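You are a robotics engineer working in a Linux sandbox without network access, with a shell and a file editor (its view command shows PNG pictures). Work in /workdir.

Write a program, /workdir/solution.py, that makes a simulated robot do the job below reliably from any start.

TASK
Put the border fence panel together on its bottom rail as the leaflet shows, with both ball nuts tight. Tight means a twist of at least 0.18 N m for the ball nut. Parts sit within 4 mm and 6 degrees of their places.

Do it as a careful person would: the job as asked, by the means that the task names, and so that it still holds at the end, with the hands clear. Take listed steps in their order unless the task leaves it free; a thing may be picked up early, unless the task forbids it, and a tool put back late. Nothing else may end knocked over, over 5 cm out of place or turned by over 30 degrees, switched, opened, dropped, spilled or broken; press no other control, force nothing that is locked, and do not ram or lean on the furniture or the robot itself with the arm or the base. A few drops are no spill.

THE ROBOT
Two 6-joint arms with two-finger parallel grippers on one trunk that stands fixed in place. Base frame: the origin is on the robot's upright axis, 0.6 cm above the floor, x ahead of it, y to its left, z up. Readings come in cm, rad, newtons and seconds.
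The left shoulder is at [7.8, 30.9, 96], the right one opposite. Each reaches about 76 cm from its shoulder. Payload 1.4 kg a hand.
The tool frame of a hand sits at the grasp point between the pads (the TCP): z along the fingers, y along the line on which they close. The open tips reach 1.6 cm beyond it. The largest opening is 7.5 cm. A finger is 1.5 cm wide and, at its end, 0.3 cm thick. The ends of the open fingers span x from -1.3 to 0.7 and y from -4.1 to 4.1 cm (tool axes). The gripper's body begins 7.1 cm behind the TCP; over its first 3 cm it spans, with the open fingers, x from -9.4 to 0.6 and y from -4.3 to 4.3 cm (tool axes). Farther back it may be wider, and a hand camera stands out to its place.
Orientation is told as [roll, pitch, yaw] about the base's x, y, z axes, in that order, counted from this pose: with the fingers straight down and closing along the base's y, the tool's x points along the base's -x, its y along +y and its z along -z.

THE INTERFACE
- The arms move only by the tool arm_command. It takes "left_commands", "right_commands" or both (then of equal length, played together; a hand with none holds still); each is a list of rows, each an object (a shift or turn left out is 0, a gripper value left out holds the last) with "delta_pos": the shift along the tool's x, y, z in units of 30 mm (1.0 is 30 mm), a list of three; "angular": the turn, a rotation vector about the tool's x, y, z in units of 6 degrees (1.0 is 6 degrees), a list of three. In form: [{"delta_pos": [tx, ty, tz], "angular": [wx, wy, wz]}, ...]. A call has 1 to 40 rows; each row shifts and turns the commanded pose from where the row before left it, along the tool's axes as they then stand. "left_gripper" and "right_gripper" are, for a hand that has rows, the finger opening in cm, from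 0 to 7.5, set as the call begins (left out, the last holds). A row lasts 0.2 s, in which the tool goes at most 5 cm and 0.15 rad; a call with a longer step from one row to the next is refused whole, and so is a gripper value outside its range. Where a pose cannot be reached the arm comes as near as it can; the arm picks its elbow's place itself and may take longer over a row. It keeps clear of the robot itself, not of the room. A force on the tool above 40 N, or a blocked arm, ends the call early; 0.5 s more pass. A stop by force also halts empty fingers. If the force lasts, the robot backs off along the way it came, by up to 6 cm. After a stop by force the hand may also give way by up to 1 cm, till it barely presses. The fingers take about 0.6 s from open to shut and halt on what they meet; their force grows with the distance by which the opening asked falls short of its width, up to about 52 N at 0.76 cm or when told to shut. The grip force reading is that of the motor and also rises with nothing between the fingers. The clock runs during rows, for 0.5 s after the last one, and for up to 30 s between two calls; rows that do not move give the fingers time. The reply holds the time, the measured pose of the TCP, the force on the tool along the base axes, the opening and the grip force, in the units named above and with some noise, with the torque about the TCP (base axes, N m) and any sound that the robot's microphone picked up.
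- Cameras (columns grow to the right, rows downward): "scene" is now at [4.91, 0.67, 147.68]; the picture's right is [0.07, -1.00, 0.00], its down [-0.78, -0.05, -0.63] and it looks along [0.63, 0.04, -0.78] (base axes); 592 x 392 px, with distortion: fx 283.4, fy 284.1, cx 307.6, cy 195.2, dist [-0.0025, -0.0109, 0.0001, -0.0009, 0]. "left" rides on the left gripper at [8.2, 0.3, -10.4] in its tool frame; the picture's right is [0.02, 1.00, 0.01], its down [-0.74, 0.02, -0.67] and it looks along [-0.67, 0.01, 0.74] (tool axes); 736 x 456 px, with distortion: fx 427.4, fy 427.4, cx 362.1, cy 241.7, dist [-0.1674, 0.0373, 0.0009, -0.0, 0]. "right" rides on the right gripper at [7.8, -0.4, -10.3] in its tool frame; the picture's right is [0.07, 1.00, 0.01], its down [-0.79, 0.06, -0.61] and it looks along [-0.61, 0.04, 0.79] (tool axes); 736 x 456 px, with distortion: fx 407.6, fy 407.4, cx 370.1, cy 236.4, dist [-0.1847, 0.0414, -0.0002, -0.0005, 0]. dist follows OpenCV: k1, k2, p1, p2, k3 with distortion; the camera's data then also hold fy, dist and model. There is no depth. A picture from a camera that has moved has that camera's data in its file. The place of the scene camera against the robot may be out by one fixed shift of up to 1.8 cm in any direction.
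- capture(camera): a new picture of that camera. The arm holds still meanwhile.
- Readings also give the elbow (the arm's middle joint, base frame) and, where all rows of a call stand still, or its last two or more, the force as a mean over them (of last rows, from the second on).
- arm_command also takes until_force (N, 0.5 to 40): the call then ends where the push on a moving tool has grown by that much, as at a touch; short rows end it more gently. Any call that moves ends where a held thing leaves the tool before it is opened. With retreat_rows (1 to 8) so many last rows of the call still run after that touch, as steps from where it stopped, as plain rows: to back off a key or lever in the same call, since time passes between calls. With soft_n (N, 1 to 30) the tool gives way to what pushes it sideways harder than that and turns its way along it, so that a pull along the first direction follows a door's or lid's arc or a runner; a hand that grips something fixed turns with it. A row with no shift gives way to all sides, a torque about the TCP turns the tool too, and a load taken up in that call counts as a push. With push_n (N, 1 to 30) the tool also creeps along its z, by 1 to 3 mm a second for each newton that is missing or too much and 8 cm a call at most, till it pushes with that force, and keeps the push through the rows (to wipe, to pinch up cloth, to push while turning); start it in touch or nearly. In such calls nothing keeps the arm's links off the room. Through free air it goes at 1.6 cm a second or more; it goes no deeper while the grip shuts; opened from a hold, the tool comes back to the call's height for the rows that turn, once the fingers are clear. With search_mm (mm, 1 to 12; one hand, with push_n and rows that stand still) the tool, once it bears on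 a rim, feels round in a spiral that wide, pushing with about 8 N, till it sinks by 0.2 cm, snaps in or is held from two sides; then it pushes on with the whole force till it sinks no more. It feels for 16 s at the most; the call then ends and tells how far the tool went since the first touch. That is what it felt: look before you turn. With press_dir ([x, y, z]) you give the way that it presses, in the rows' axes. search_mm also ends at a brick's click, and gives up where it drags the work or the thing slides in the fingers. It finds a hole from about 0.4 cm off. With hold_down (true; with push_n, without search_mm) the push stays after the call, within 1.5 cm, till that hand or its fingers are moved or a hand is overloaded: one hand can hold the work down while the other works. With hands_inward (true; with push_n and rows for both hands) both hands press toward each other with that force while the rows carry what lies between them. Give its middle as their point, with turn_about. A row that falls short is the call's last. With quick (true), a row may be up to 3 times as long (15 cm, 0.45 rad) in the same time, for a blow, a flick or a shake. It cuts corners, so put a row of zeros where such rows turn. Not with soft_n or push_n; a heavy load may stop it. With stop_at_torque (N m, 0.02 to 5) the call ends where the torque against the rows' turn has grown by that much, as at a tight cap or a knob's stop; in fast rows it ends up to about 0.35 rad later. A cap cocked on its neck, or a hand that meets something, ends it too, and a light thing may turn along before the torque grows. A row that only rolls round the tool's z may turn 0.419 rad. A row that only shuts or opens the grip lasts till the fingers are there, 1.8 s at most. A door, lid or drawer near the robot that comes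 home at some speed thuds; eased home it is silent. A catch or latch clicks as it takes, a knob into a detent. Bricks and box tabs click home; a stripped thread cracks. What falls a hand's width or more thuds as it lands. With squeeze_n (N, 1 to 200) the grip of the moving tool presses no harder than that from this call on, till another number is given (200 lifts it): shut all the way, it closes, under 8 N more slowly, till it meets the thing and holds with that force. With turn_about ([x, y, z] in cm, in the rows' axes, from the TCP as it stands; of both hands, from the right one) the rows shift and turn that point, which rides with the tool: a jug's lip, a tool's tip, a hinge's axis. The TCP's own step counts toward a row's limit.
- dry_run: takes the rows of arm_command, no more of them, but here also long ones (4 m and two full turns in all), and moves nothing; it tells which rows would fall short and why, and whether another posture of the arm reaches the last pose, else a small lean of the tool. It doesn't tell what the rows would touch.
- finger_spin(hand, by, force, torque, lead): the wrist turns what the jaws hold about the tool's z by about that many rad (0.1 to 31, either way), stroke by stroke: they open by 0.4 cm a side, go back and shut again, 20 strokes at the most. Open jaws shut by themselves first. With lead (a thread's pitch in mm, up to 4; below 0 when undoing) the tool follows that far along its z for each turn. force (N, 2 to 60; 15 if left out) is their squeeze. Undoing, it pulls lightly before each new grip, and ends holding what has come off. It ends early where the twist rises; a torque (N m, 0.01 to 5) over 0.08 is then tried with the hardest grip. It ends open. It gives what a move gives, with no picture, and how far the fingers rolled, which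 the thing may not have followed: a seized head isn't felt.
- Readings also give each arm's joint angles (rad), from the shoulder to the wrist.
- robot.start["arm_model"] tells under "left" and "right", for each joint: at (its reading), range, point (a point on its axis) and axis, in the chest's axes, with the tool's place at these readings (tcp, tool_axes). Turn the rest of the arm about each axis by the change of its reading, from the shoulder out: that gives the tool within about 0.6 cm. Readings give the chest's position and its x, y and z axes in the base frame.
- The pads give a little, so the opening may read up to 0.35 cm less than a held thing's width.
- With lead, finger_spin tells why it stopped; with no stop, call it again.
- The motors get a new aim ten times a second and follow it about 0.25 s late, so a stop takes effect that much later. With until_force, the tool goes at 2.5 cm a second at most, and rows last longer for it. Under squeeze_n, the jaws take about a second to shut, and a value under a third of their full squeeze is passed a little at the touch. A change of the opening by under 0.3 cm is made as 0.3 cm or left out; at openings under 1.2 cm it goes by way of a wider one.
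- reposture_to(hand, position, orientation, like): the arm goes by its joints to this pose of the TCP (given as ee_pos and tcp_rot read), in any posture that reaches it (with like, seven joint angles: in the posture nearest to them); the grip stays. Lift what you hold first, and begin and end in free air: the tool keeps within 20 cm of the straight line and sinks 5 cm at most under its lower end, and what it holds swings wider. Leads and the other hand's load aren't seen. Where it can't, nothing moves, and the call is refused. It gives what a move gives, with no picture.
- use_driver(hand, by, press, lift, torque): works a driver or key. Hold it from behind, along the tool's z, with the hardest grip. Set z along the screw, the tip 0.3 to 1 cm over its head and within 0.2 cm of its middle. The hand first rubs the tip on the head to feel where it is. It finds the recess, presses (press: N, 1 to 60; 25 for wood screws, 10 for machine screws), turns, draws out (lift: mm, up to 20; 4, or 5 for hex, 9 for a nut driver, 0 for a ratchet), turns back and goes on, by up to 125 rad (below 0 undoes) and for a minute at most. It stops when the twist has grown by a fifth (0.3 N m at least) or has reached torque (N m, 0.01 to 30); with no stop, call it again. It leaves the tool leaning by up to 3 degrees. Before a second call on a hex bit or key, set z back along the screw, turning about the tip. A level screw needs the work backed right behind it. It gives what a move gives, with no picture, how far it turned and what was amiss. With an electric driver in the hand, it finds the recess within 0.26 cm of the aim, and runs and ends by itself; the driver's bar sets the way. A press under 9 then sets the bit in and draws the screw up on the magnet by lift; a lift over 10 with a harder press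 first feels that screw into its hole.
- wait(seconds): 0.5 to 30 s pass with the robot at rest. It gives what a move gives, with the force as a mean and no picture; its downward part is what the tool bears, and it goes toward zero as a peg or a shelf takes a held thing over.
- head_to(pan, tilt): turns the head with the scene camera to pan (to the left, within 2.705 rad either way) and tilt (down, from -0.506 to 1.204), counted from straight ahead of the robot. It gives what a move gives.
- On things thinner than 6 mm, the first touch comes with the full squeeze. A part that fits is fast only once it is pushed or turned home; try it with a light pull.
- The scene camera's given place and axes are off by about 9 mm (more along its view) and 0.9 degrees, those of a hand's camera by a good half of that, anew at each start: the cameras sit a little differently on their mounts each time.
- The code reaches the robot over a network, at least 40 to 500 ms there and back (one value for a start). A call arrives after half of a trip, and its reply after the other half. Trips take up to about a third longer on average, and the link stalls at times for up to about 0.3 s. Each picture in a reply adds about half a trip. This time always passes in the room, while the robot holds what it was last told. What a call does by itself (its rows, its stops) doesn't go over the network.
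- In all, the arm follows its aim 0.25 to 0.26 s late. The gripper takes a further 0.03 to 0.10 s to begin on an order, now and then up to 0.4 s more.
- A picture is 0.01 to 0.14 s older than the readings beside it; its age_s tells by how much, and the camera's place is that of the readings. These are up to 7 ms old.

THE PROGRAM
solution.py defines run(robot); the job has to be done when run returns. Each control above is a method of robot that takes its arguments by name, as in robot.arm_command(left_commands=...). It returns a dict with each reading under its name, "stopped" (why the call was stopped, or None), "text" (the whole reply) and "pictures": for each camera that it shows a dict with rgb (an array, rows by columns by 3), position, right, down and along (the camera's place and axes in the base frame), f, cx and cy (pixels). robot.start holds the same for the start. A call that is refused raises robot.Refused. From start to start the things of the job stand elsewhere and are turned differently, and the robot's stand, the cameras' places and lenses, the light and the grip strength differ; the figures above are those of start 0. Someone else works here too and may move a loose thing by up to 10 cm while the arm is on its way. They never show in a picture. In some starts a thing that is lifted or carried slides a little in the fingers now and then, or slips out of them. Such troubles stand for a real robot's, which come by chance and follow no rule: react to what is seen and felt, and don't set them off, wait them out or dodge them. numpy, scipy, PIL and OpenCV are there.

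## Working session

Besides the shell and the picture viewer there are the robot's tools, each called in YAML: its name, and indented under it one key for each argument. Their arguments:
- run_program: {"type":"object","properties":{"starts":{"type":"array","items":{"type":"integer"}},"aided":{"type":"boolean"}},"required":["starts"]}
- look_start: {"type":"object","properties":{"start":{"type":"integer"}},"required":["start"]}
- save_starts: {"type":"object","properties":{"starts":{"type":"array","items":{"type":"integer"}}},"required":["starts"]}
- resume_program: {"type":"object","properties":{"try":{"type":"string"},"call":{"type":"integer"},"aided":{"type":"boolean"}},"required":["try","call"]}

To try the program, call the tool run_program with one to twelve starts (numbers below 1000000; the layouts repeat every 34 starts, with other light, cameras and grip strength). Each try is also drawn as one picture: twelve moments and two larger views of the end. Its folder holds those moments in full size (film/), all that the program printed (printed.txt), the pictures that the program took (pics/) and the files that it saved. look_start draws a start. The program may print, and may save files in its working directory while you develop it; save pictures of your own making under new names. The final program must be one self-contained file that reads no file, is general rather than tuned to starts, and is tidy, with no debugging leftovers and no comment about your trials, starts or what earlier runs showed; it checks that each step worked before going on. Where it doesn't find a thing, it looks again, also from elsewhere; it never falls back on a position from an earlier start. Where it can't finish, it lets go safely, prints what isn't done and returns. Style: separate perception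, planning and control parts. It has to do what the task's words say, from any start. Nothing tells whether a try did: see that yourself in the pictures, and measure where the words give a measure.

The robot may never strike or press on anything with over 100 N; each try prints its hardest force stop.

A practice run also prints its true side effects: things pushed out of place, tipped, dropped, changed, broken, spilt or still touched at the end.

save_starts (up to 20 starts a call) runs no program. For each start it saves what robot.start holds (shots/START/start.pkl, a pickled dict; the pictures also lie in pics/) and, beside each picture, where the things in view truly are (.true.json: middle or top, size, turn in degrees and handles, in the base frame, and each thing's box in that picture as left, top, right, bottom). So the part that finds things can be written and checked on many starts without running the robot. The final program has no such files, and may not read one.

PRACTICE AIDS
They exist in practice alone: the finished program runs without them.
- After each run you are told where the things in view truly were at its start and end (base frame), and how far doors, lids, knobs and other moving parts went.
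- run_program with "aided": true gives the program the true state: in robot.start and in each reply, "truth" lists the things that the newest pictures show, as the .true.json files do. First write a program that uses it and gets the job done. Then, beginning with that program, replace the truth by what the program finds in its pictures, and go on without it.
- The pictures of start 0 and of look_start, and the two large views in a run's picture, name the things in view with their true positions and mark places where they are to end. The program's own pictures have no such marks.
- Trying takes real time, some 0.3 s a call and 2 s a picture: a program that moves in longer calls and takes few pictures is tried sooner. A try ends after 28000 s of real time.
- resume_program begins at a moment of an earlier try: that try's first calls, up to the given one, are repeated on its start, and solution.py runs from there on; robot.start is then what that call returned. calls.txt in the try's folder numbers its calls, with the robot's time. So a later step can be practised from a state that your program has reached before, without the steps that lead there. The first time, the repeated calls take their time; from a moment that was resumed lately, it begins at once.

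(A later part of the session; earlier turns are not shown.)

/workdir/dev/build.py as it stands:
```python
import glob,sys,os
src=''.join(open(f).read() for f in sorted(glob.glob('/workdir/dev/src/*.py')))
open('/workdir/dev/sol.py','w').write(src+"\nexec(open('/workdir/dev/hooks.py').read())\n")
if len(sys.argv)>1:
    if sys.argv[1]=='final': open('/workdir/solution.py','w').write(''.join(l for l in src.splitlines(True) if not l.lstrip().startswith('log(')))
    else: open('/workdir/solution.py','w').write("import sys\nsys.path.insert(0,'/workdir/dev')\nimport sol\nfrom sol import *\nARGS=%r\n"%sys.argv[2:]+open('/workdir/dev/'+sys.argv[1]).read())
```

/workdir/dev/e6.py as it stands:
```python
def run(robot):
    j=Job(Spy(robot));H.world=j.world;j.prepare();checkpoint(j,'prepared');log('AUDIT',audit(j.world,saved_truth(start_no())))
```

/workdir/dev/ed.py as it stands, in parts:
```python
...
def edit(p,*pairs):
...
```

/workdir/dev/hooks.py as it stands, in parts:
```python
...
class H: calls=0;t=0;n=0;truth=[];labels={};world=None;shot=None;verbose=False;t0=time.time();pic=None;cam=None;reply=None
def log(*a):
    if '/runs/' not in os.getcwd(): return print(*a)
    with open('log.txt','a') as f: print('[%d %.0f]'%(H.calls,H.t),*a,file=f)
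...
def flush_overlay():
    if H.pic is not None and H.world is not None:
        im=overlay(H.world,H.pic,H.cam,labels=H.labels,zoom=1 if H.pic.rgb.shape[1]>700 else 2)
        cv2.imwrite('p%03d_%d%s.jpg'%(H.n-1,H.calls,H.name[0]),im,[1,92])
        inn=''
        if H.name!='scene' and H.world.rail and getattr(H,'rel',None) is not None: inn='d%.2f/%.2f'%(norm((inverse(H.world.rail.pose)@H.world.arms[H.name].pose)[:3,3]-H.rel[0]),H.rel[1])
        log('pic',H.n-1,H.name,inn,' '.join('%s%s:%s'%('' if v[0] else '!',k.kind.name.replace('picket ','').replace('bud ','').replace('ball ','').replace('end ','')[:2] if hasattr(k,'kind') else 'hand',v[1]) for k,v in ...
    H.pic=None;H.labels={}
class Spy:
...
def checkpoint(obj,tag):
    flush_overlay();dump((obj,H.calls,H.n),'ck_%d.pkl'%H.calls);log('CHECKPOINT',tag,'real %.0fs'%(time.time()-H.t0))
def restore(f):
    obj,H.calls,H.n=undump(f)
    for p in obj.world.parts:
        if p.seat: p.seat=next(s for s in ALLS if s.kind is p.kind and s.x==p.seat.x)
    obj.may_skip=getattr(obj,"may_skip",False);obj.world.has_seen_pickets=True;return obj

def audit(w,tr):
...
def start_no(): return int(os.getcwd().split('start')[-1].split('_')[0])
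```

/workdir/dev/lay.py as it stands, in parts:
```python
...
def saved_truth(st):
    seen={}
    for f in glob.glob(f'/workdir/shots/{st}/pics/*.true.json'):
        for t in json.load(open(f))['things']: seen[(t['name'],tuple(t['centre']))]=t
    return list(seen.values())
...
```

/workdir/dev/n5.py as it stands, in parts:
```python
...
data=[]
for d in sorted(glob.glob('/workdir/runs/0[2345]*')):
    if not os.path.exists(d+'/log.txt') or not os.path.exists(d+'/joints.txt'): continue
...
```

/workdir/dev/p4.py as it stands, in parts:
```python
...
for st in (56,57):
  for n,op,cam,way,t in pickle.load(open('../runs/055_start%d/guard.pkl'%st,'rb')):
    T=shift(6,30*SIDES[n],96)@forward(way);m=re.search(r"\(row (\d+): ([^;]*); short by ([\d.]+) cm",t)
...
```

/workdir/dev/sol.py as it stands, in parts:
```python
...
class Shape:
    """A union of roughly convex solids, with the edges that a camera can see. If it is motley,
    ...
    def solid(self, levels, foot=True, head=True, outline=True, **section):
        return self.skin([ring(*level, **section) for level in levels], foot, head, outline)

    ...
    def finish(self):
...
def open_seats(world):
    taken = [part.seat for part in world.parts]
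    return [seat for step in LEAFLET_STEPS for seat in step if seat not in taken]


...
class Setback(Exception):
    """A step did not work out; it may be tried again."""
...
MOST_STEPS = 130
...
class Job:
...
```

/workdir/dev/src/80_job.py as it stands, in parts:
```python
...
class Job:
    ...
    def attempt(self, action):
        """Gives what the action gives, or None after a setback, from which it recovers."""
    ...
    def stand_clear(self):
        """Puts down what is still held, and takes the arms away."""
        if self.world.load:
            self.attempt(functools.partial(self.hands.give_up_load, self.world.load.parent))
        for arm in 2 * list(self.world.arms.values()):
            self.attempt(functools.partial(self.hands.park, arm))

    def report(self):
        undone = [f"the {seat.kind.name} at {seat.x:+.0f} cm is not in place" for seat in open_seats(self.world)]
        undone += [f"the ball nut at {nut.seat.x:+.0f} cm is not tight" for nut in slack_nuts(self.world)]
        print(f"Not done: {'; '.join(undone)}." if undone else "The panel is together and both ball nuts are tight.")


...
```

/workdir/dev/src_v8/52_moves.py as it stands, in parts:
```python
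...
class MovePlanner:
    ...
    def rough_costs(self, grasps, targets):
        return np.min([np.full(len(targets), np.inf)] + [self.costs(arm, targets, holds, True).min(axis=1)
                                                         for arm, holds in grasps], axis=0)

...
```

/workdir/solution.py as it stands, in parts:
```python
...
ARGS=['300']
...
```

```bash
cd /workdir/dev; cat src/53_order.py; cat src/60_driver.py
```

```text
# =============================================================================
# Planning: what to do next
# =============================================================================

MOST_SETBACKS = 7


def open_seats(world):
    taken = [part.seat for part in world.parts]
    return [seat for step in LEAFLET_STEPS for seat in step if seat not in taken]


def slack_nuts(world):
    return [nut for nut in world.of_kind(NUT) if nut.seat and not nut.is_tight]


def is_ready(world, seat):
    """Whether all is in place that cannot be fitted after this seat is filled."""
    waiting = open_seats(world)
    if seat.kind is POST:
        return not any(other.kind is SHOE and abs(other.x - seat.x) < 6 for other in waiting)
    if seat.kind in (SHOE, *BARS):
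        return seat is next(other for other in waiting if other.x == seat.x)
    return waiting[0].kind is seat.kind


def plan_for(world, seats, parts):
    """The best move of one of the parts toward one of the seats."""
    planners = [MovePlanner(world, part) for part in parts if any(part.kind is seat.kind for seat in seats)]
    for direct_only, seat in itertools.product((True, False), seats):
        move = cheapest(planner.plan(seat.stations(world), direct_only) for planner in planners if planner.kind is seat.kind)
        if move and (move.cost < EASY_MOVE or not direct_only):
            move.seats = seats
            return move
    return None


def ready_steps(world):
    """The leaflet's steps, each cut down to the seats that can be filled now."""
    steps = [[seat for seat in step if seat in open_seats(world) and is_ready(world, seat)] for step in LEAFLET_STEPS]
    return [seats for seats in steps if seats]


def seat_or_put_aside(world, seats, part):
    return plan_for(world, seats, [part]) or MovePlanner(world, part).plan([])


def clear_the_way(world, wanted, loose, cost):
    """A move that puts aside something which keeps the hands from a wanted part, or makes its move cost so much."""
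    for part in wanted if cost > HARD_GRASP else []:
        hindered = min(MovePlanner(world, part).grasp_cost, cost)
        near = [other for other in loose if other.kind not in (part.kind, PLAIN, TWISTED) and hindered > HARD_GRASP - 1
                and norm((other.centre - part.centre)[:2]) < (35 if other.kind is POST else 18)]
        for blockers in [*itertools.combinations(near, 1), *itertools.combinations(near, 2)][:8]:
            planner = MovePlanner(world, part, blockers)
            if planner.grasp_cost < hindered - 2.5 or (np.isinf(hindered) and planner.by_shoving()):
                move = cheapest(MovePlanner(world, blocker).plan([]) for blocker in blockers)
                if move:
                    return move
    return None


def bring_forward(world, loose):
    """A move that rescues a small part which the panel is going to shut in."""
    panel = [seat for seat in open_seats(world) if seat.kind not in SMALL_KINDS]
    gone = [part for part in loose if part.kind not in SMALL_KINDS]
    for part in loose:
        if part.kind in (NUT, FINIAL) and part.setbacks < MOST_SETBACKS / 2:
            later = MovePlanner(world, part, gone, panel).grasp_cost
            if later > EASY_MOVE and later > MovePlanner(world, part, gone).grasp_cost + 1 or later == np.inf:
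                move = MovePlanner(world, part).plan([])
                if move:
                    return move
    return None


def move_for_step(world, seats, loose):
    wanted = [part for part in loose if any(part.kind is seat.kind for seat in seats)]
    move = plan_for(world, seats, wanted)
    return clear_the_way(world, wanted, loose, move.cost if move else np.inf) or move


def next_move(world, may_skip):
    """The next move for an empty hand, or None. A later step of the leaflet is taken up only if skipping is allowed."""
    loose = [part for part in world.parts if part.is_loose and part.certainty == SURE and part.setbacks < MOST_SETBACKS]
    steps = ready_steps(world)
    move = cheapest(seat_or_put_aside(world, steps[0], part) for part in loose if world.is_on_panel(part.centre))
    for seats in steps[:None if may_skip else 1]:
        move = move or (seats[0].kind in BARS and bring_forward(world, loose)) or move_for_step(world, seats, loose)
    return move


# =============================================================================
# Control: moving the arms
# =============================================================================

ROW_SHIFT, ROW_TURN, MOST_ROWS = 3.0, 6 * DEG, 40
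FRICTION = np.array([0.005, 0.0045, 0.003, 0.005, 0.0075, 0.007])
FRICTION_UNDER_LOAD = np.array([0, 0.001, 0.0014, 0.003, 0.003, 0])
SMALLEST_STEP = np.array([0.0025, 0.004, 0.005, 0.006, 0.007, 0.006])
STEP_NOISE = np.array([0.0012, 0.002, 0.0025, 0.0025, 0.0022, 0.0022])
TRAIL_NOISE = np.array([0.002, 0.004, 0.006, 0.004, 0.003, 0.003])
COMPLIANCE = 1 / np.array([80, 80, 80, 10, 10, 10])
JOINT_SETS = np.array(list(itertools.product((0, 1), repeat=6)))[1:]


class Setback(Exception):
    """A step did not work out; it may be tried again."""


def row_lengths(way):
    """The steps between joint angles, as shares of what one row can do."""
    rows = inverse(forward(way[:-1])) @ forward(way[1:])
    return np.maximum(norm(rows[:, :3, 3]) / 4, Rotation.from_matrix(rows[:, :3, :3]).magnitude() / 0.15)


class Trail:
    """Learns how far each joint rests behind its command, by friction and by a load. What is left
    over shows that the robot's commanded pose has drifted from the one reckoned here."""

    def __init__(self, arm):
        self.arm = arm
        self.gains = np.ones((6, 2))
        self.covariance = np.tile(np.diag(np.square([0.4, 0.3, 0.004])), (6, 1, 1))
        self.ways = np.zeros(6)

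    def terms(self, joints, ways):
        borne, load = np.zeros(6), self.arm.load
        if load:
            links = link_frames(joints)
            centre = apply(links[6] @ load.local, load.shape.centre)
            borne = joint_twists(links, shift(*centre))[2] * 0.0981 * load.kind.mass * load.world.size ** 3
        friction = FRICTION + FRICTION_UNDER_LOAD * np.abs(gravity_torques(joints) - borne)
        return np.c_[ways * friction, borne * COMPLIANCE]

    def lead(self, joints, ways):
        return (self.terms(joints, ways) * self.gains).sum(axis=1)

    def learn(self, moved):
        arm = self.arm
        terms = np.c_[self.terms(arm.joints, self.ways), np.ones(6)] * moved[:, None]
        cross = np.einsum("jab,jb->ja", self.covariance, terms)
        variance = (cross * terms).sum(axis=1) + TRAIL_NOISE ** 2
        miss = (arm.command - arm.joints - self.lead(arm.joints, self.ways)) / np.sqrt(variance)
        change = cross * (miss.clip(-3, 3) / np.sqrt(variance))[:, None]
        self.gains, arm.command = (self.gains + change[:, :2]).clip(0.3, 3.0), arm.command - change[:, 2]
        self.covariance -= cross[:, :, None] * cross[:, None] / variance[:, None, None]
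        self.covariance += np.diag(np.square([0.03, 0.02, 0]))

    def admit_drift(self, spread):
        self.covariance[:, 2, 2] += spread ** 2


class Driver:
    """Turns wished poses into rows for the robot, and keeps the arms' readings fresh."""

    def __init__(self, robot, world):
        self.robot, self.world = robot, world
        self.trails = {arm: Trail(arm) for arm in world.arms.values()}
        self.is_still = True

    def call(self, name, **arguments):
        try:
            reply = getattr(self.robot, name)(**arguments)
        except self.robot.Refused as refusal:
            raise Setback(f"{name} was refused: {refusal}") from refusal
        for arm in self.world.arms.values():
            arm.read(reply)
        return reply

    def play(self, arm, commands, opening=None, **options):
        """Plays joint commands, one to a row as far as a row goes. Tells whether all were carried out."""
        way = np.vstack([arm.command, commands])
        commands = [command for start, stop, length in zip(way, way[1:], row_lengths(way))
                    for command in np.linspace(start, stop, int(length / 0.97) + 2)[1:]]
        for first in range(0, len(commands), MOST_ROWS):
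            some = commands[first:first + MOST_ROWS]
            tools = forward(np.vstack([arm.command, some]))
            steps = [to_twist(step) for step in inverse(tools[:-1]) @ tools[1:]]
            options[f"{arm.name}_commands"] = [
                {"delta_pos": (step[:3] / ROW_SHIFT).tolist(), "angular": (step[3:] / ROW_TURN).tolist()}
                for step in steps]
            if opening is not None:
                options[f"{arm.name}_gripper"] = float(np.clip(opening, 0, FULL_OPENING))
            reply = self.call("arm_command", **options)
            self.is_still, arm.command = np.abs(some[-1] - arm.command).max() < 0.06, np.array(some[-1])
            self.trails[arm].admit_drift(0.0003 * np.sqrt(len(some)) + 0.001 * (opening is not None))
            if reply["stopped"] or "out of reach" in reply["text"]:
                arm.command = arm.joints
                self.trails[arm].admit_drift(0.01)
                return False
        return True

    def follow(self, arm, way, opening=None, free=True, strain=0.0, **options):
        """Leads the joints along a way, with commands that run ahead by what they trail and by the strain."""
        trail, at, commands = self.trails[arm], arm.joints, []
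        turned_at = at
        for joints in way:
            moves = np.abs(joints - at) > 0.3 * SMALLEST_STEP
            ways = np.where(moves, np.sign(joints - at), trail.ways)
            turned_at = np.where(ways != trail.ways, at, turned_at)
            trail.ways, at = ways, np.where(moves, joints, at)
            commands.append(joints + trail.lead(joints, ways))
        done = self.play(arm, np.add(commands, strain), opening, **options)
        if done and free:
            trail.learn((arm.joints - turned_at) * trail.ways > 0.003)
        return done

    def travel(self, arm, goal, opening=None):
        """Goes to the joint angles by a free path."""
        path = plan_path(self.world, arm, goal) if np.isfinite(goal).all() else None
        if path is None:
            raise Setback(f"the {arm.name} arm finds no way")
        way = []
        for start, stop in zip(path, path[1:]):
            for count in itertools.count(2):
                steps = np.minimum(np.minimum(np.arange(count) + 1, np.arange(count)[::-1] + 0.4) / 2.5, 1)
                leg = start + np.r_[0, np.cumsum(steps)][:, None] / steps.sum() * (stop - start)
                if row_lengths(leg).max() < 0.85:
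                    break
            way += list(leg[1:])
        if not self.follow(arm, way, opening):
            raise Setback(f"the {arm.name} arm was stopped on its way")

    def glide(self, arm, tool, step=0.7, **options):
        """Goes straight to a tool pose."""
        twist = to_twist(inverse(arm.pose) @ tool)
        count = int(max(norm(twist[:3]) / step, norm(twist[3:]) / 0.06)) + 2
        way = arm.solve(np.array([between(arm.pose, tool, share) for share in np.linspace(0, 1, count + 1)]))
        if arm.joint_room(way).min() < -0.02:
            raise Setback(f"the {arm.name} arm cannot reach that far")
        way += (arm.joints - way[0]) * np.linspace(1, 0, count + 1)[:, None]
        return self.follow(arm, way[1:], **options)

    def settle(self, arm, tool, point, tolerances, tries=8, free=True):
        """Nudges the joints till the tool has the pose, judged in world axes at a point riding on it.

        A joint that sticks moves only by jumps, so each nudge uses the set of
        joints that is likely to leave the least error.
        """
        trail, riding = self.trails[arm], apply(inverse(arm.pose), point)
        boost = np.zeros(6)
        if norm(apply(tool, riding) - point) > 0.8 or norm(to_twist(inverse(arm.pose) @ tool)[3:]) > 0.08:
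            self.glide(arm, tool, free=free)
        for attempt in range(tries + 1):
            now = arm.pose
            miss = np.r_[apply(tool, riding) - apply(now, riding), to_twist(tool @ inverse(now))[3:]] / tolerances
            if norm(miss) < 1 + 0.07 * attempt or attempt == tries:
                return norm(miss)
            twists = joint_twists(arm.links(arm.joints), shift(*apply(now, riding))) / np.array(tolerances)[:, None]
            chosen = twists * JOINT_SETS[:, None]
            steps = np.linalg.pinv(chosen) @ miss * JOINT_SETS
            steps = np.sign(steps) * np.clip(np.abs(steps), SMALLEST_STEP, 0.03)
            step = steps[np.argmin(norm(miss - steps @ twists.T) ** 2 + ((chosen * STEP_NOISE) ** 2).sum(axis=(1, 2)))]
            boost *= np.sign(step) == trail.ways
            trail.ways, before = np.where(step != 0, np.sign(step), trail.ways), arm.joints
            resting = np.clip(arm.command - before, trail.lead(before, -0.8), trail.lead(before, 0.8))
            command = before + np.where(step != 0, step + trail.lead(before, trail.ways) + boost * trail.ways, resting)
            self.play(arm, [(arm.command + command) / 2, command] if norm(step) > 0.02 else [command])
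            moved = (arm.joints - before) * np.sign(step) > 0.0015
            boost = np.where(moved, 0, np.minimum(boost + 0.4 * np.abs(step), 0.015))
            if free:
                trail.learn(moved)

    def press(self, arm, tools, point, forces):
        """Goes through the tool poses in its reach, while a point riding on the tool pushes with these forces (N)."""
        riding, way = apply(inverse(arm.pose), point), arm.solve(tools)
        reached = arm.joint_room(way) > -0.02
        if reached.mean() < 0.6:
            raise Setback(f"the {arm.name} arm cannot reach that far")
        way, tools, forces = way[reached], tools[reached], np.broadcast_to(forces, (len(way), 3))[reached]
        levers = np.array([joint_twists(arm.links(joints), shift(*apply(tool, riding)))[:3] / 100
                           for joints, tool in zip(way, tools)])
        torques = (levers * forces[..., None]).sum(axis=1)
        self.follow(arm, way, free=False, strain=torques * COMPLIANCE)

    def relax(self, arm):
        """Stops pushing and bearing: the hand gives way to what it holds."""
        for _ in range(3):
            friction = self.trails[arm].lead(arm.joints, 1) - self.trails[arm].lead(arm.joints, 0)
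            if (np.abs(arm.command - arm.joints) < 0.008 + friction).all():
                break
            self.play(arm, [(arm.command + arm.joints) / 2, arm.joints])

    def rest(self, arm):
        """After a long move the joints creep on for a moment."""
        if not self.is_still:
            self.play(arm, [arm.command])

    def grip(self, arm, opening, **options):
        """Sets the fingers and waits till they are at rest."""
        self.play(arm, [arm.command], opening, **options)
        for _ in range(3):
            before = arm.opening
            if opening and abs(before - opening) < 0.3:
                break
            self.play(arm, [arm.command])
            if abs(arm.opening - before) < 0.03:
                break
```

```bash
cd /workdir/dev; python3 - <<'E'
from ed import edit
edit('70','''            raise Setback(f"the {part.kind.name} does not sit right")
''','''            raise Setback(f"the {part.kind.name} does not sit right")
        part.setbacks *= not seat
''')
edit('10','''ROBOT_BODY = Shape().solid([(70, 18.2, 42.8), (86, 18.2, 42.8)], x=-2.5).solid([(86, 9.5, 12), (140, 9.5, 12)], x=-2.5).finish()
''','''ROBOT_BODY = (Shape().solid([(70, 18.2, 42.8), (86, 18.2, 42.8)], x=-2.5)
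              .solid([(86, 9.5, 12), (140, 9.5, 12)], x=-2.5).finish())
''')
edit('52','''            rough = cramped + self.rough_costs(self.grasps, stopovers) + np.minimum(self.rough_costs(onward, rests), dead_end)
''','''            rough = cramped + self.rough_costs(self.grasps, stopovers) + self.rough_costs(onward, rests).clip(max=dead_end)
''')
E
grep -n "def rough_costs" -A14 src/52_moves.py
cat > e7.py <<'E'
import traceback
def run(robot):
    robot=Spy(robot);stop=ARGS[0];most=int(ARGS[1])
    if len(ARGS)>2:
        j=restore('/workdir/runs/'+[a for a in ARGS[2].split(',') if 'start%d/'%start_no() in a][0]);H.world=j.world
        for k,v in dict(part=None,bound_for=(),idle_steps=0).items(): j.__dict__.setdefault(k,v)
        if len(ARGS)>3: exec(ARGS[3],dict(globals(),j=j,w=j.world))
    else:
        j=Job(robot);H.world=j.world
        if not any(j.attempt(j.prepare) for _ in range(3)): return
        H.world=j.world;checkpoint(j,'prepared')
        if start_no()%34<22: log('AUDIT',audit(j.world,saved_truth(start_no()%34)))
    w=j.world;setbacks=0
    try:
      for _ in range(MOST_STEPS):
        if open_seats(w) and stop in open_seats(w)[0].kind.name or setbacks>=most: break
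        r=j.attempt(j.step);setbacks+=r is None
        if r is False: break
        checkpoint(j,'')
      checkpoint(j,'end')
      j.stand_clear()
      if stop=='none': j.report()
    except Exception: log(traceback.format_exc())
    flush_overlay()
E
python3 build.py e7.py none 22; OMP_NUM_THREADS=1 python3 h5.py 0 0 12; df -h /workdir | tail -1; du -sh ../runs; cp -r src src_v9
```

```text
307:    def rough_costs(self, grasps, targets):
308-        return np.min([np.full(len(targets), np.inf)] + [self.costs(arm, targets, holds, True).min(axis=1)
309-                                                         for arm, holds in grasps], axis=0)
310-
311-    def stopovers(self, leaning):
312-        """Flat, free places where the part can be let go with this lean, and how cramped each is."""
313-        world, kind, random = self.world, self.kind, np.random.default_rng()
314-        count, margin = (1000, 1.0) if kind is TOP_RAIL else (400 if kind is SHOE and leaning > 1 else 150, 2.5)
315-        spots, room, free = bench_grid(world, 1.0), Room(world, None, [self.part], partner=False), np.zeros((200, 200))
316-        along, back, _ = apply(inverse(world.rail.pose), spots).T
317-        free[tuple(spots[:, :2].T.astype(int))] = np.min([
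318-            room.box_distances(spots + UP)[~room.is_flat].min(axis=0), np.abs(world.inside_boards(spots)) + 0.5,
319-            world.inside_bench(spots), world.off_chocks(spots), np.maximum(np.abs(along) - 18, -back - 4)], axis=0)
320-        is_near = np.hypot(spots[:, 0] - 6, np.abs(spots[:, 1]) - 30) < 58
321-        spots = random.choice(spots[is_near & (free[tuple(spots[:, :2].T.astype(int))] > 1.5)], 25 * count)
0 [ 50 -12] 15s shoe l 3.1 [46 30]->[37 -7]
12 [ 46 -10] 13s finial r 1.1 [ 47 -29]->[ 39 -50]
/dev/vda        252G   29G   53G  36% /
27G	../runs
```

run_program:
  starts: [90,91,96,97,102,103,105,110,111,113,115,116]
  aided: true

```text
start 90: the program ran to its end; ended at 2015 s after 929 calls; force stops 0; side effects: none; picture: runs/056_start90/film.png
truly, at the start (base frame, cm): bottom rail middle [39.2, 13.5, 75.4], turned -64.0 degrees; picket shoe middle [32.7, 49.8, 75.3], turned 69.0 degrees; plain picket middle [25.6, 54.8, 84.7], turned -154.0 degrees; bud finial middle [46.7, -3.7, 76.5], turned -161.0 degrees; picket shoe middle [24.2, 20.7, 74.4], turned 125.0 degrees; twisted picket middle [28.3, 49.3, 85.8], turned -159.0 degrees; bud finial middle [63.9, -3.9, 77.6], turned -156.0 degrees; picket shoe middle [45.4, 24.6, 74.4], turned -27.0 degrees; twisted picket middle [31.1, 43.9, 85.8], turned -58.0 degrees; bud finial middle [57.9, -16.1, 77.6], turned -178.0 degrees; picket shoe middle [30.8, -0.3, 74.4], turned 174.0 degrees; plain picket middle [33.9, 38.4, 84.7], turned 23.0 degrees; bud finial middle [36.2, -12.9, 74.6], turned 5.0 degrees; end post middle [18.9, 45.8, 83.9], turned 117.0 degrees; end post middle [22.7, 38.3, 83.9], turned 118.0 degrees; punched top rail middle [53.4, -6.3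, 76.1], turned 36.0 degrees
truly, at the end (base frame, cm): bottom rail middle [39.2, 13.5, 75.4], turned -64.0 degrees; picket shoe middle [43.1, 5.6, 78.2], turned -63.0 degrees; plain picket middle [35.2, 21.5, 85.0], turned -153.0 degrees; bud finial middle [40.4, 10.9, 98.9], turned 117.0 degrees; picket shoe middle [40.4, 10.9, 78.2], turned 117.0 degrees; twisted picket middle [40.5, 10.9, 86.1], turned 117.0 degrees; bud finial middle [35.2, 21.5, 96.8], turned -153.0 degrees; picket shoe middle [35.2, 21.5, 78.2], turned 26.0 degrees; twisted picket middle [37.8, 16.2, 86.1], turned -154.0 degrees; bud finial middle [43.1, 5.6, 96.8], turned -153.0 degrees; picket shoe middle [37.8, 16.2, 78.2], turned -153.0 degrees; plain picket middle [43.1, 5.6, 85.0], turned -63.0 degrees; bud finial middle [37.9, 16.2, 98.9], turned -153.0 degrees; end post middle [45.7, 0.3, 84.2], turned 25.0 degrees; end post middle [32.6, 26.8, 84.2], turned -155.0 degrees; punched top rail middle [39.1, 13.6, 92.0], turned 117.0 degrees
The panel is together and both ball nuts are tight.

start 91: the program ran to its end; ended at 1558 s after 833 calls; force stops 0; side effects: none; picture: runs/056_start91/film.png
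truly, at the start (base frame, cm): bottom rail middle [38.3, -12.3, 75.8], turned -106.0 degrees; picket shoe middle [59.9, 31.1, 75.4], turned -155.0 degrees; plain picket middle [54.2, 26.6, 85.1], turned 82.0 degrees; bud finial middle [27.1, -39.4, 77.9], turned -147.0 degrees; picket shoe middle [28.0, 2.9, 74.8], turned 97.0 degrees; twisted picket middle [52.9, 20.7, 86.1], turned 77.0 degrees; bud finial middle [37.8, -56.5, 77.9], turned -99.0 degrees; picket shoe middle [44.0, 33.4, 75.7], turned 58.0 degrees; twisted picket middle [51.5, 14.8, 86.1], turned 167.0 degrees; bud finial middle [31.1, -42.2, 77.9], turned 153.0 degrees; picket shoe middle [40.5, 50.8, 74.8], turned 149.0 degrees; plain picket middle [47.9, 10.8, 85.1], turned 139.0 degrees; bud finial middle [23.4, -60.1, 77.0], turned -177.0 degrees; end post middle [43.4, 24.1, 84.3], turned 77.0 degrees; end post middle [41.5, 15.9, 84.3], turned -106.0 degrees; punched top rail middle [33.1, -35.6, 76.3], turned -7.0 degrees
truly, at the end (base frame, cm): bottom rail middle [38.3, -12.3, 75.8], turned -106.0 degrees; picket shoe middle [36.0, -20.8, 78.5], turned 75.0 degrees; plain picket middle [40.7, -3.8, 85.4], turned 75.0 degrees; bud finial middle [37.5, -15.1, 99.2], turned 165.0 degrees; picket shoe middle [39.1, -9.5, 78.5], turned 164.0 degrees; twisted picket middle [39.1, -9.5, 86.4], turned 74.0 degrees; bud finial middle [35.9, -20.8, 97.1], turned -105.0 degrees; picket shoe middle [37.6, -15.2, 78.5], turned 74.0 degrees; twisted picket middle [37.6, -15.1, 86.4], turned 164.0 degrees; bud finial middle [39.1, -9.6, 99.2], turned -106.0 degrees; picket shoe middle [40.7, -3.9, 78.5], turned 76.0 degrees; plain picket middle [36.0, -20.8, 85.4], turned 75.0 degrees; bud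 finial middle [40.7, -3.8, 97.1], turned -15.0 degrees; end post middle [34.4, -26.5, 84.6], turned -17.0 degrees; end post middle [42.3, 1.8, 84.6], turned -107.0 degrees; punched top rail middle [38.4, -12.3, 92.3], turned 74.0 degrees
The panel is together and both ball nuts are tight.

start 96: the program ran to its end; ended at 2168 s after 1170 calls; force stops 0; side effects: none; picture: runs/056_start96/film.png
truly, at the start (base frame, cm): bottom rail middle [51.7, 1.0, 75.4], turned -63.0 degrees; picket shoe middle [36.8, 23.5, 75.4], turned 106.0 degrees; plain picket middle [47.1, 43.6, 84.5], turned 110.0 degrees; bud finial middle [66.7, -44.7, 77.5], turned 64.0 degrees; picket shoe middle [36.3, 40.5, 75.4], turned 77.0 degrees; twisted picket middle [49.1, 38.0, 85.5], turned -166.0 degrees; bud finial middle [46.2, -43.1, 77.5], turned -132.0 degrees; picket shoe middle [59.7, 18.6, 74.5], turned 2.0 degrees; twisted picket middle [51.1, 32.4, 85.5], turned -157.0 degrees; picket shoe middle [40.6, 55.3, 74.5], turned -135.0 degrees; plain picket middle [53.1, 26.8, 84.5], turned 113.0 degrees; bud finial middle [44.2, -38.5, 77.5], turned -98.0 degrees; end post middle [39.6, 35.7, 83.7], turned -159.0 degrees; end post middle [42.3, 28.0, 83.7], turned -163.0 degrees; punched top rail middle [54.4, -25.3, 76.0], turned 1.0 degrees; ball nut middle [70.5, -32.2, 75.9], turned 138.0 degrees
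truly, at the end (base frame, cm): bottom rail middle [51.7, 1.0, 75.4], turned -63.0 degrees; picket shoe middle [55.7, -6.6, 78.1], turned -63.0 degrees; plain picket middle [47.8, 8.7, 84.8], turned 28.0 degrees; bud finial middle [53.1, -1.6, 98.3], turned 118.0 degrees; picket shoe middle [53.1, -1.5, 78.1], turned 27.0 degrees; twisted picket middle [50.4, 3.6, 85.8], turned 118.0 degrees; bud finial middle [55.7, -6.6, 96.2], turned -63.0 degrees; picket shoe middle [50.4, 3.5, 78.1], turned -62.0 degrees; twisted picket middle [53.0, -1.5, 85.8], turned 117.0 degrees; bud finial middle [50.4, 3.6, 98.3], turned 117.0 degrees; picket shoe middle [47.8, 8.6, 78.1], turned 117.0 degrees; plain picket middle [55.7, -6.6, 84.8], turned 117.0 degrees; bud finial middle [47.8, 8.7, 96.2], turned -62.0 degrees; end post middle [58.3, -11.7, 84.0], turned -64.0 degrees; end post middle [45.1, 13.8, 84.0], turned 116.0 degrees; punched top rail middle [51.8, 1.0, 91.6], turned -62.0 degrees
Setback: the picket shoe is not in the fingers.
The panel is together and both ball nuts are tight.

start 97: the program ran to its end; ended at 1885 s after 952 calls; force stops 0; side effects: none; picture: runs/056_start97/film.png
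truly, at the start (base frame, cm): bottom rail middle [45.5, -9.8, 76.2], turned -91.0 degrees; picket shoe middle [35.2, 20.5, 76.1], turned 2.0 degrees; plain picket middle [53.7, 33.5, 85.2], turned -88.0 degrees; bud finial middle [34.2, -14.3, 77.4], turned 43.0 degrees; picket shoe middle [66.3, 23.8, 75.2], turned -144.0 degrees; twisted picket middle [53.2, 27.6, 86.3], turned 86.0 degrees; bud finial middle [31.4, -23.4, 77.4], turned 77.0 degrees; picket shoe middle [29.8, 30.0, 76.1], turned -25.0 degrees; twisted picket middle [52.8, 21.7, 86.3], turned 80.0 degrees; bud finial middle [42.2, -44.1, 78.3], turned 142.0 degrees; picket shoe middle [42.0, 44.1, 75.2], turned -69.0 degrees; plain picket middle [52.3, 15.7, 85.2], turned -8.0 degrees; bud finial middle [49.6, -58.4, 78.3], turned 56.0 degrees; end post middle [43.6, 29.4, 84.5], turned 86.0 degrees; end post middle [43.0, 21.3, 84.5], turned -6.0 degrees; punched top rail middle [43.1, -35.3, 76.9], turned -8.0 degrees
truly, at the end (base frame, cm): bottom rail middle [45.5, -9.8, 76.2], turned -91.0 degrees; picket shoe middle [45.4, -12.7, 78.9], turned -90.0 degrees; plain picket middle [45.6, -1.2, 85.6], turned -91.0 degrees; bud finial middle [45.4, -18.4, 97.0], turned 0.0 degrees; picket shoe middle [45.4, -18.5, 78.9], turned -93.0 degrees; twisted picket middle [45.4, -12.7, 86.6], turned 89.0 degrees; bud finial middle [45.5, -12.6, 99.0], turned -1.0 degrees; picket shoe middle [45.5, -7.0, 78.9], turned -91.0 degrees; twisted picket middle [45.5, -7.0, 86.6], turned 89.0 degrees; bud finial middle [45.5, -6.9, 99.0], turned 180.0 degrees; picket shoe middle [45.6, -1.2, 78.9], turned -91.0 degrees; plain picket middle [45.4, -18.4, 85.6], turned -91.0 degrees; bud finial middle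 [45.6, -1.2, 97.0], turned 89.0 degrees; end post middle [45.3, -24.1, 84.8], turned -2.0 degrees; end post middle [45.6, 4.5, 84.8], turned -2.0 degrees; punched top rail middle [45.4, -9.7, 92.4], turned 89.0 degrees
Setback: the picket shoe is not in the fingers.
Setback: the twisted picket does not come up.
The panel is together and both ball nuts are tight.

start 102: the program ran to its end; ended at 1872 s after 1017 calls; force stops 0; side effects: none; picture: runs/056_start102/film.png
truly, at the start (base frame, cm): bottom rail middle [50.9, -12.8, 75.2], turned -84.0 degrees; picket shoe middle [30.6, 14.3, 74.2], turned 107.0 degrees; plain picket middle [50.2, 31.3, 83.9], turned 109.0 degrees; bud finial middle [70.7, -47.1, 77.2], turned 152.0 degrees; picket shoe middle [34.0, 2.3, 74.2], turned 1.0 degrees; twisted picket middle [54.0, 27.0, 84.9], turned 108.0 degrees; bud finial middle [45.7, -62.2, 76.4], turned -165.0 degrees; picket shoe middle [37.2, -5.4, 74.2], turned 144.0 degrees; twisted picket middle [55.7, 21.5, 84.9], turned -78.0 degrees; bud finial middle [57.5, -42.0, 77.2], turned -157.0 degrees; picket shoe middle [46.5, 30.4, 75.1], turned -1.0 degrees; plain picket middle [57.5, 16.1, 83.9], turned 107.0 degrees; bud finial middle [40.1, -19.7, 76.4], turned 176.0 degrees; end post middle [44.7, 25.1, 83.2], turned -161.0 degrees; end post middle [47.1, 17.6, 83.2], turned -72.0 degrees; punched top rail middle [59.0, -36.2, 75.5], turned -143.0 degrees
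truly, at the end (base frame, cm): bottom rail middle [50.9, -12.8, 75.2], turned -84.0 degrees; picket shoe middle [51.2, -15.6, 77.8], turned 7.0 degrees; plain picket middle [51.8, -21.1, 84.2], turned 96.0 degrees; bud finial middle [51.2, -15.6, 97.2], turned -174.0 degrees; picket shoe middle [50.6, -10.1, 77.8], turned -84.0 degrees; twisted picket middle [50.6, -10.1, 85.2], turned 96.0 degrees; bud finial middle [50.6, -10.1, 97.2], turned -84.0 degrees; picket shoe middle [50.0, -4.6, 77.8], turned 6.0 degrees; twisted picket middle [51.2, -15.6, 85.2], turned -84.0 degrees; bud finial middle [51.8, -21.0, 95.2], turned -174.0 degrees; picket shoe middle [51.8, -21.1, 77.8], turned -84.0 degrees; plain picket middle [50.0, -4.6, 84.2], turned 96.0 degrees; bud finial middle [49.9, -4.6, 95.2], turned -174.0 degrees; end post middle [49.4, 0.9, 83.5], turned -175.0 degrees; end post middle [52.4, -26.6, 83.5], turned -85.0 degrees; punched top rail middle [51.0, -12.9, 90.8], turned -84.0 degrees
Setback: the picket shoe does not sit right.
Setback: the plain picket is not where it was put.
The panel is together and both ball nuts are tight.

start 103: the program ran to its end; ended at 1754 s after 859 calls; force stops 0; side effects: none; picture: runs/056_start103/film.png
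truly, at the start (base frame, cm): bottom rail middle [42.4, 3.8, 75.0], turned -80.0 degrees; picket shoe middle [25.8, 14.2, 74.0], turned 51.0 degrees; plain picket middle [46.4, 45.6, 84.1], turned 99.0 degrees; bud finial middle [53.9, 0.9, 76.2], turned 62.0 degrees; picket shoe middle [23.6, 39.6, 74.9], turned -85.0 degrees; twisted picket middle [47.0, 39.6, 85.2], turned 91.0 degrees; bud finial middle [40.5, -44.7, 77.2], turned 83.0 degrees; picket shoe middle [41.5, 39.5, 74.9], turned -179.0 degrees; twisted picket middle [50.3, 32.1, 85.2], turned 112.0 degrees; bud finial middle [41.8, -29.9, 77.2], turned -93.0 degrees; picket shoe middle [30.8, 7.1, 74.0], turned -81.0 degrees; plain picket middle [48.2, 27.7, 84.1], turned 96.0 degrees; bud finial middle [28.5, -43.9, 76.2], turned 76.0 degrees; end post middle [37.1, 39.8, 83.4], turned -81.0 degrees; end post middle [37.9, 31.6, 83.4], turned 96.0 degrees; punched top rail middle [45.1, -23.6, 75.4], turned -166.0 degrees
truly, at the end (base frame, cm): bottom rail middle [42.4, 3.8, 75.0], turned -80.0 degrees; picket shoe middle [41.9, 6.7, 77.7], turned -80.0 degrees; plain picket middle [40.9, 12.4, 84.4], turned 10.0 degrees; bud finial middle [42.9, 1.0, 98.1], turned 10.0 degrees; picket shoe middle [42.9, 1.0, 77.7], turned 100.0 degrees; twisted picket middle [41.9, 6.7, 85.5], turned 10.0 degrees; bud finial middle [43.9, -4.7, 96.0], turned 101.0 degrees; picket shoe middle [44.0, -4.7, 77.7], turned 100.0 degrees; twisted picket middle [42.9, 1.0, 85.5], turned 10.0 degrees; bud finial middle [40.9, 12.4, 96.0], turned -80.0 degrees; picket shoe middle [40.9, 12.4, 77.7], turned 11.0 degrees; plain picket middle [44.0, -4.7, 84.4], turned 10.0 degrees; bud finial middle [41.9, 6.7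, 98.1], turned -169.0 degrees; end post middle [45.0, -10.4, 83.7], turned -81.0 degrees; end post middle [39.8, 18.1, 83.7], turned 9.0 degrees; punched top rail middle [42.4, 3.9, 91.3], turned -80.0 degrees
The panel is together and both ball nuts are tight.

start 105: the program ran to its end; ended at 1715 s after 1045 calls; force stops 0; side effects: none; picture: runs/056_start105/film.png
truly, at the start (base frame, cm): bottom rail middle [48.3, 3.3, 75.5], turned -67.0 degrees; picket shoe middle [34.2, 39.0, 75.5], turned -117.0 degrees; plain picket middle [49.5, 46.0, 83.8], turned -90.0 degrees; bud finial middle [39.0, -24.8, 77.6], turned -175.0 degrees; picket shoe middle [32.3, 16.0, 74.7], turned -140.0 degrees; twisted picket middle [49.9, 40.6, 84.8], turned 94.0 degrees; bud finial middle [34.9, -35.1, 76.7], turned -57.0 degrees; picket shoe middle [33.4, 56.4, 74.7], turned 168.0 degrees; twisted picket middle [50.3, 35.2, 84.8], turned 94.0 degrees; bud finial middle [50.5, -25.3, 77.6], turned 25.0 degrees; picket shoe middle [33.4, 10.2, 74.7], turned 109.0 degrees; plain picket middle [50.7, 29.8, 83.8], turned 179.0 degrees; bud finial middle [70.3, -37.9, 76.7], turned -125.0 degrees; end post middle [41.0, 41.0, 83.1], turned 95.0 degrees; end post middle [41.5, 33.5, 83.1], turned 1.0 degrees; punched top rail middle [49.7, -19.5, 76.3], turned 7.0 degrees
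truly, at the end (base frame, cm): bottom rail middle [54.6, 1.8, 75.5], turned -69.0 degrees; picket shoe middle [57.4, -5.5, 78.0], turned -158.0 degrees; plain picket middle [57.4, -5.5, 84.1], turned -69.0 degrees; bud finial middle [51.7, 9.1, 94.6], turned -159.0 degrees; picket shoe middle [51.7, 9.1, 78.0], turned -68.0 degrees; twisted picket middle [55.5, -0.6, 85.1], turned 21.0 degrees; bud finial middle [57.5, -5.6, 94.6], turned 21.0 degrees; picket shoe middle [53.6, 4.2, 78.0], turned 21.0 degrees; twisted picket middle [53.6, 4.2, 85.1], turned 21.0 degrees; bud finial middle [53.6, 4.3, 96.4], turned 21.0 degrees; picket shoe middle [55.5, -0.6, 78.0], turned 22.0 degrees; plain picket middle [51.7, 9.1, 84.1], turned -159.0 degrees; bud finial middle [55.5, -0.6, 96.4], turned -69.0 degrees; end post middle [59.4, -10.4, 83.4], turned -160.0 degrees; end post middle [49.8, 14.0, 83.4], turned 20.0 degrees; punched top rail middle [54.6, 1.9, 90.3], turned -68.0 degrees
Setback: the bottom rail was moved while the arms took their bearings from it.
The panel is together and both ball nuts are tight.

start 110: the program ran to its end; ended at 1352 s after 524 calls; force stops 0; side effects: none; picture: runs/056_start110/film.png
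truly, at the start (base frame, cm): bottom rail middle [46.4, 10.3, 76.4], turned -80.0 degrees; picket shoe middle [24.8, 42.3, 76.4], turned 7.0 degrees; plain picket middle [44.7, 52.4, 85.6], turned 100.0 degrees; bud finial middle [42.5, -29.5, 78.6], turned 57.0 degrees; picket shoe middle [62.2, 50.0, 75.4], turned -27.0 degrees; twisted picket middle [45.1, 46.4, 86.7], turned -81.0 degrees; bud finial middle [33.8, -24.7, 78.6], turned -82.0 degrees; picket shoe middle [28.0, 13.4, 75.4], turned 62.0 degrees; twisted picket middle [45.6, 40.4, 86.7], turned 95.0 degrees; bud finial middle [43.3, -20.9, 78.6], turned 123.0 degrees; picket shoe middle [28.5, 22.2, 75.4], turned 160.0 degrees; plain picket middle [46.1, 34.4, 85.6], turned 8.0 degrees; bud finial middle [52.6, -16.1, 78.6], turned 167.0 degrees; end post middle [35.2, 46.7, 84.8], turned 95.0 degrees; end post middle [35.9, 38.4, 84.8], turned -87.0 degrees; punched top rail middle [44.1, -13.1, 77.2], turned -169.0 degrees
truly, at the end (base frame, cm): bottom rail middle [46.4, 10.3, 76.4], turned -80.0 degrees; picket shoe middle [46.9, 7.4, 79.2], turned -169.0 degrees; plain picket middle [42.4, 42.7, 79.2], turned 95.0 degrees; bud finial middle [42.5, -29.5, 78.6], turned 57.0 degrees; picket shoe middle [48.2, 1.9, 79.2], turned -79.0 degrees; twisted picket middle [46.9, 7.4, 87.0], turned -79.0 degrees; bud finial middle [33.8, -24.7, 78.6], turned -82.0 degrees; picket shoe middle [44.8, 19.0, 79.2], turned 11.0 degrees; twisted picket middle [45.9, 13.2, 87.0], turned 101.0 degrees; bud finial middle [43.3, -20.9, 78.6], turned 123.0 degrees; picket shoe middle [45.8, 13.2, 79.2], turned 101.0 degrees; plain picket middle [44.8, 18.9, 85.9], turned 10.0 degrees; bud finial middle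 [52.6, -16.1, 78.6], turned 167.0 degrees; end post middle [49.0, -4.0, 85.2], turned 100.0 degrees; end post middle [43.8, 24.7, 85.2], turned -79.0 degrees; punched top rail middle [44.1, -13.1, 77.2], turned -169.0 degrees
Setback: the plain picket is not in the fingers.
Not done: the plain picket at +8 cm is not in place; the punched top rail at +0 cm is not in place; the ball nut at -14 cm is not in place; the ball nut at +14 cm is not in place; the bud finial at -8 cm is not in place; the bud finial at +8 cm is not in place; the bud finial at -3 cm is not in place; the bud finial at +3 cm is not in place.

start 111: the program ran to its end; ended at 1526 s after 762 calls; force stops 0; side effects: none; picture: runs/056_start111/film.png
truly, at the start (base frame, cm): bottom rail middle [41.9, 3.8, 75.3], turned -89.0 degrees; picket shoe middle [27.9, 1.6, 74.3], turned -161.0 degrees; plain picket middle [41.9, 47.9, 84.4], turned -164.0 degrees; bud finial middle [32.6, -5.4, 76.5], turned -164.0 degrees; picket shoe middle [58.4, 15.1, 74.3], turned -54.0 degrees; twisted picket middle [43.5, 42.1, 85.4], turned -160.0 degrees; bud finial middle [37.1, -34.8, 77.5], turned 22.0 degrees; picket shoe middle [39.5, 28.5, 75.2], turned 148.0 degrees; twisted picket middle [42.6, 35.3, 85.4], turned 19.0 degrees; bud finial middle [47.6, -28.8, 77.5], turned 96.0 degrees; picket shoe middle [31.6, 47.0, 75.2], turned 81.0 degrees; plain picket middle [46.6, 30.6, 84.4], turned -69.0 degrees; bud finial middle [30.8, -29.6, 76.5], turned -33.0 degrees; end post middle [33.8, 40.7, 83.6], turned -77.0 degrees; end post middle [35.9, 32.7, 83.6], turned 105.0 degrees; punched top rail middle [47.0, -19.0, 76.1], turned 8.0 degrees
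truly, at the end (base frame, cm): bottom rail middle [41.9, 3.8, 75.3], turned -89.0 degrees; picket shoe middle [41.9, 12.4, 78.0], turned -89.0 degrees; plain picket middle [41.8, 12.5, 84.7], turned -179.0 degrees; bud finial middle [41.9, 12.5, 96.2], turned -89.0 degrees; picket shoe middle [41.9, 6.7, 78.0], turned -89.0 degrees; twisted picket middle [41.9, 6.7, 85.7], turned -179.0 degrees; bud finial middle [41.9, 6.8, 98.2], turned 1.0 degrees; picket shoe middle [42.0, -4.8, 78.0], turned 90.0 degrees; twisted picket middle [42.0, 1.0, 85.7], turned 1.0 degrees; bud finial middle [42.1, -4.7, 96.2], turned 91.0 degrees; picket shoe middle [42.0, 1.0, 78.0], turned -89.0 degrees; plain picket middle [42.1, -4.8, 84.7], turned -89.0 degrees; bud finial middle [42.0, 1.0, 98.2], turned -89.0 degrees; end post middle [41.8, 18.2, 83.9], turned -91.0 degrees; end post middle [42.1, -10.5, 83.9], turned 89.0 degrees; punched top rail middle [42.0, 3.8, 91.5], turned 91.0 degrees
Setback: the picket shoe is not to be seen where it was.
The panel is together and both ball nuts are tight.

start 113: the program ran to its end; ended at 1849 s after 956 calls; force stops 0; side effects: none; picture: runs/056_start113/film.png
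truly, at the start (base frame, cm): bottom rail middle [53.3, -0.6, 74.8], turned -89.0 degrees; picket shoe middle [52.3, 20.7, 74.8], turned -146.0 degrees; plain picket middle [54.2, 36.8, 83.1], turned 115.0 degrees; bud finial middle [54.5, -49.3, 76.8], turned 9.0 degrees; picket shoe middle [39.4, 25.4, 74.8], turned 52.0 degrees; twisted picket middle [56.9, 32.8, 84.0], turned -174.0 degrees; bud finial middle [31.3, -32.9, 75.9], turned 24.0 degrees; picket shoe middle [46.8, 39.9, 74.8], turned 39.0 degrees; twisted picket middle [54.7, 27.2, 84.0], turned 110.0 degrees; bud finial middle [47.9, -38.1, 76.8], turned 55.0 degrees; picket shoe middle [77.7, 32.3, 73.9], turned -47.0 degrees; plain picket middle [57.4, 21.9, 83.1], turned -94.0 degrees; bud finial middle [56.7, -20.9, 75.9], turned 119.0 degrees; end post middle [48.0, 33.4, 82.4], turned 93.0 degrees; end post middle [48.3, 25.9, 82.4], turned -178.0 degrees; punched top rail middle [50.6, -28.2, 75.5], turned 177.0 degrees
truly, at the end (base frame, cm): bottom rail middle [53.3, -0.6, 74.8], turned -89.0 degrees; picket shoe middle [53.4, -3.2, 77.3], turned -178.0 degrees; plain picket middle [53.1, 7.3, 83.4], turned -178.0 degrees; bud finial middle [53.2, 2.1, 95.7], turned 2.0 degrees; picket shoe middle [53.1, 7.3, 77.3], turned 91.0 degrees; twisted picket middle [53.3, 2.1, 84.3], turned -179.0 degrees; bud finial middle [53.2, 7.3, 93.8], turned 92.0 degrees; picket shoe middle [53.2, 2.0, 77.3], turned 93.0 degrees; twisted picket middle [53.4, -3.2, 84.3], turned 92.0 degrees; bud finial middle [53.5, -8.4, 93.8], turned 92.0 degrees; picket shoe middle [53.5, -8.4, 77.3], turned 92.0 degrees; plain picket middle [53.5, -8.4, 83.4], turned -88.0 degrees; bud finial middle [53.4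, -3.1, 95.7], turned 92.0 degrees; end post middle [53.0, 12.6, 82.7], turned 90.0 degrees; end post middle [53.7, -13.7, 82.7], turned 180.0 degrees; punched top rail middle [53.3, -0.5, 89.6], turned -88.0 degrees
Setback: the picket shoe is not to be seen where it was.
The panel is together and both ball nuts are tight.

start 115: the program ran to its end; ended at 1800 s after 892 calls; force stops 0; side effects: none; picture: runs/056_start115/film.png
truly, at the start (base frame, cm): bottom rail middle [39.5, -2.0, 75.5], turned -86.0 degrees; picket shoe middle [27.3, 22.5, 75.5], turned 35.0 degrees; plain picket middle [48.3, 42.9, 84.8], turned 7.0 degrees; bud finial middle [25.8, -36.6, 77.6], turned 119.0 degrees; picket shoe middle [46.9, 20.1, 75.5], turned 177.0 degrees; twisted picket middle [48.5, 36.8, 85.9], turned 177.0 degrees; bud finial middle [29.6, -16.5, 76.8], turned -19.0 degrees; picket shoe middle [21.6, 38.6, 74.5], turned 128.0 degrees; twisted picket middle [48.7, 30.7, 85.9], turned -173.0 degrees; bud finial middle [38.8, -34.5, 77.6], turned -23.0 degrees; picket shoe middle [22.9, 47.8, 75.0], turned 146.0 degrees; plain picket middle [48.9, 24.6, 84.8], turned 92.0 degrees; bud finial middle [44.8, -40.6, 77.6], turned 54.0 degrees; end post middle [38.4, 37.6, 84.0], turned 94.0 degrees; end post middle [38.7, 29.2, 84.0], turned 92.0 degrees; punched top rail middle [41.1, -26.0, 76.1], turned -177.0 degrees
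truly, at the end (base frame, cm): bottom rail middle [39.5, -2.0, 75.5], turned -86.0 degrees; picket shoe middle [39.3, 1.0, 78.3], turned 94.0 degrees; plain picket middle [40.2, -10.8, 85.1], turned 4.0 degrees; bud finial middle [39.7, -4.9, 99.0], turned 3.0 degrees; picket shoe middle [39.7, -4.9, 78.3], turned 94.0 degrees; twisted picket middle [39.3, 1.0, 86.2], turned -176.0 degrees; bud finial middle [38.8, 6.8, 96.9], turned 94.0 degrees; picket shoe middle [40.2, -10.8, 78.3], turned 4.0 degrees; twisted picket middle [39.7, -4.9, 86.2], turned 94.0 degrees; bud finial middle [40.2, -10.8, 96.9], turned 5.0 degrees; picket shoe middle [38.8, 6.8, 78.3], turned -176.0 degrees; plain picket middle [38.8, 6.8, 85.1], turned 94.0 degrees; bud finial middle [39.2, 1.0, 99.0], turned 94.0 degrees; end post middle [40.6, -16.6, 84.4], turned 94.0 degrees; end post middle [38.4, 12.7, 84.4], turned 93.0 degrees; punched top rail middle [39.5, -2.1, 92.1], turned -85.0 degrees
The panel is together and both ball nuts are tight.

start 116: the program ran to its end; ended at 1856 s after 1006 calls; force stops 0; side effects: none; picture: runs/056_start116/film.png
truly, at the start (base frame, cm): bottom rail middle [54.5, 6.4, 76.2], turned -80.0 degrees; picket shoe middle [46.0, 46.5, 76.1], turned 45.0 degrees; plain picket middle [51.5, 47.0, 84.7], turned 89.0 degrees; bud finial middle [46.9, -29.9, 78.3], turned -50.0 degrees; picket shoe middle [30.3, 29.5, 76.1], turned -120.0 degrees; twisted picket middle [51.4, 41.4, 85.7], turned 176.0 degrees; bud finial middle [71.9, -31.9, 77.3], turned 24.0 degrees; picket shoe middle [39.7, 9.2, 75.3], turned -71.0 degrees; twisted picket middle [51.2, 35.8, 85.7], turned 177.0 degrees; bud finial middle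 [48.9, -25.2, 78.3], turned 147.0 degrees; picket shoe middle [24.5, 38.3, 75.3], turned 33.0 degrees; plain picket middle [51.1, 30.2, 84.7], turned 89.0 degrees; bud finial middle [39.3, -4.4, 77.3], turned 122.0 degrees; end post middle [42.2, 42.6, 84.0], turned -2.0 degrees; end post middle [42.0, 35.0, 84.0], turned 89.0 degrees; punched top rail middle [50.9, -17.0, 77.0], turned -170.0 degrees
truly, at the end (base frame, cm): bottom rail middle [54.5, 6.4, 76.2], turned -80.0 degrees; picket shoe middle [55.9, -1.6, 78.7], turned -169.0 degrees; plain picket middle [56.0, -1.6, 85.0], turned 100.0 degrees; bud finial middle [56.0, -1.6, 95.7], turned -80.0 degrees; picket shoe middle [54.1, 9.1, 78.7], turned -170.0 degrees; twisted picket middle [55.0, 3.7, 86.0], turned -170.0 degrees; bud finial middle [54.0, 9.1, 97.7], turned 100.0 degrees; picket shoe middle [53.1, 14.3, 78.7], turned 10.0 degrees; twisted picket middle [54.0, 9.1, 86.0], turned -170.0 degrees; bud finial middle [55.0, 3.8, 97.7], turned -170.0 degrees; picket shoe middle [55.0, 3.7, 78.7], turned 101.0 degrees; plain picket middle [53.1, 14.3, 85.0], turned 100.0 degrees; bud finial middle [53.1, 14.4, 95.7], turned -169.0 degrees; end post middle [56.9, -6.9, 84.3], turned 9.0 degrees; end post middle [52.1, 19.7, 84.3], turned 99.0 degrees; punched top rail middle [54.5, 6.5, 91.4], turned -80.0 degrees
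Setback: the ball nut is not in the fingers.
Setback: the right arm cannot reach that far.
The panel is together and both ball nuts are tight.
```

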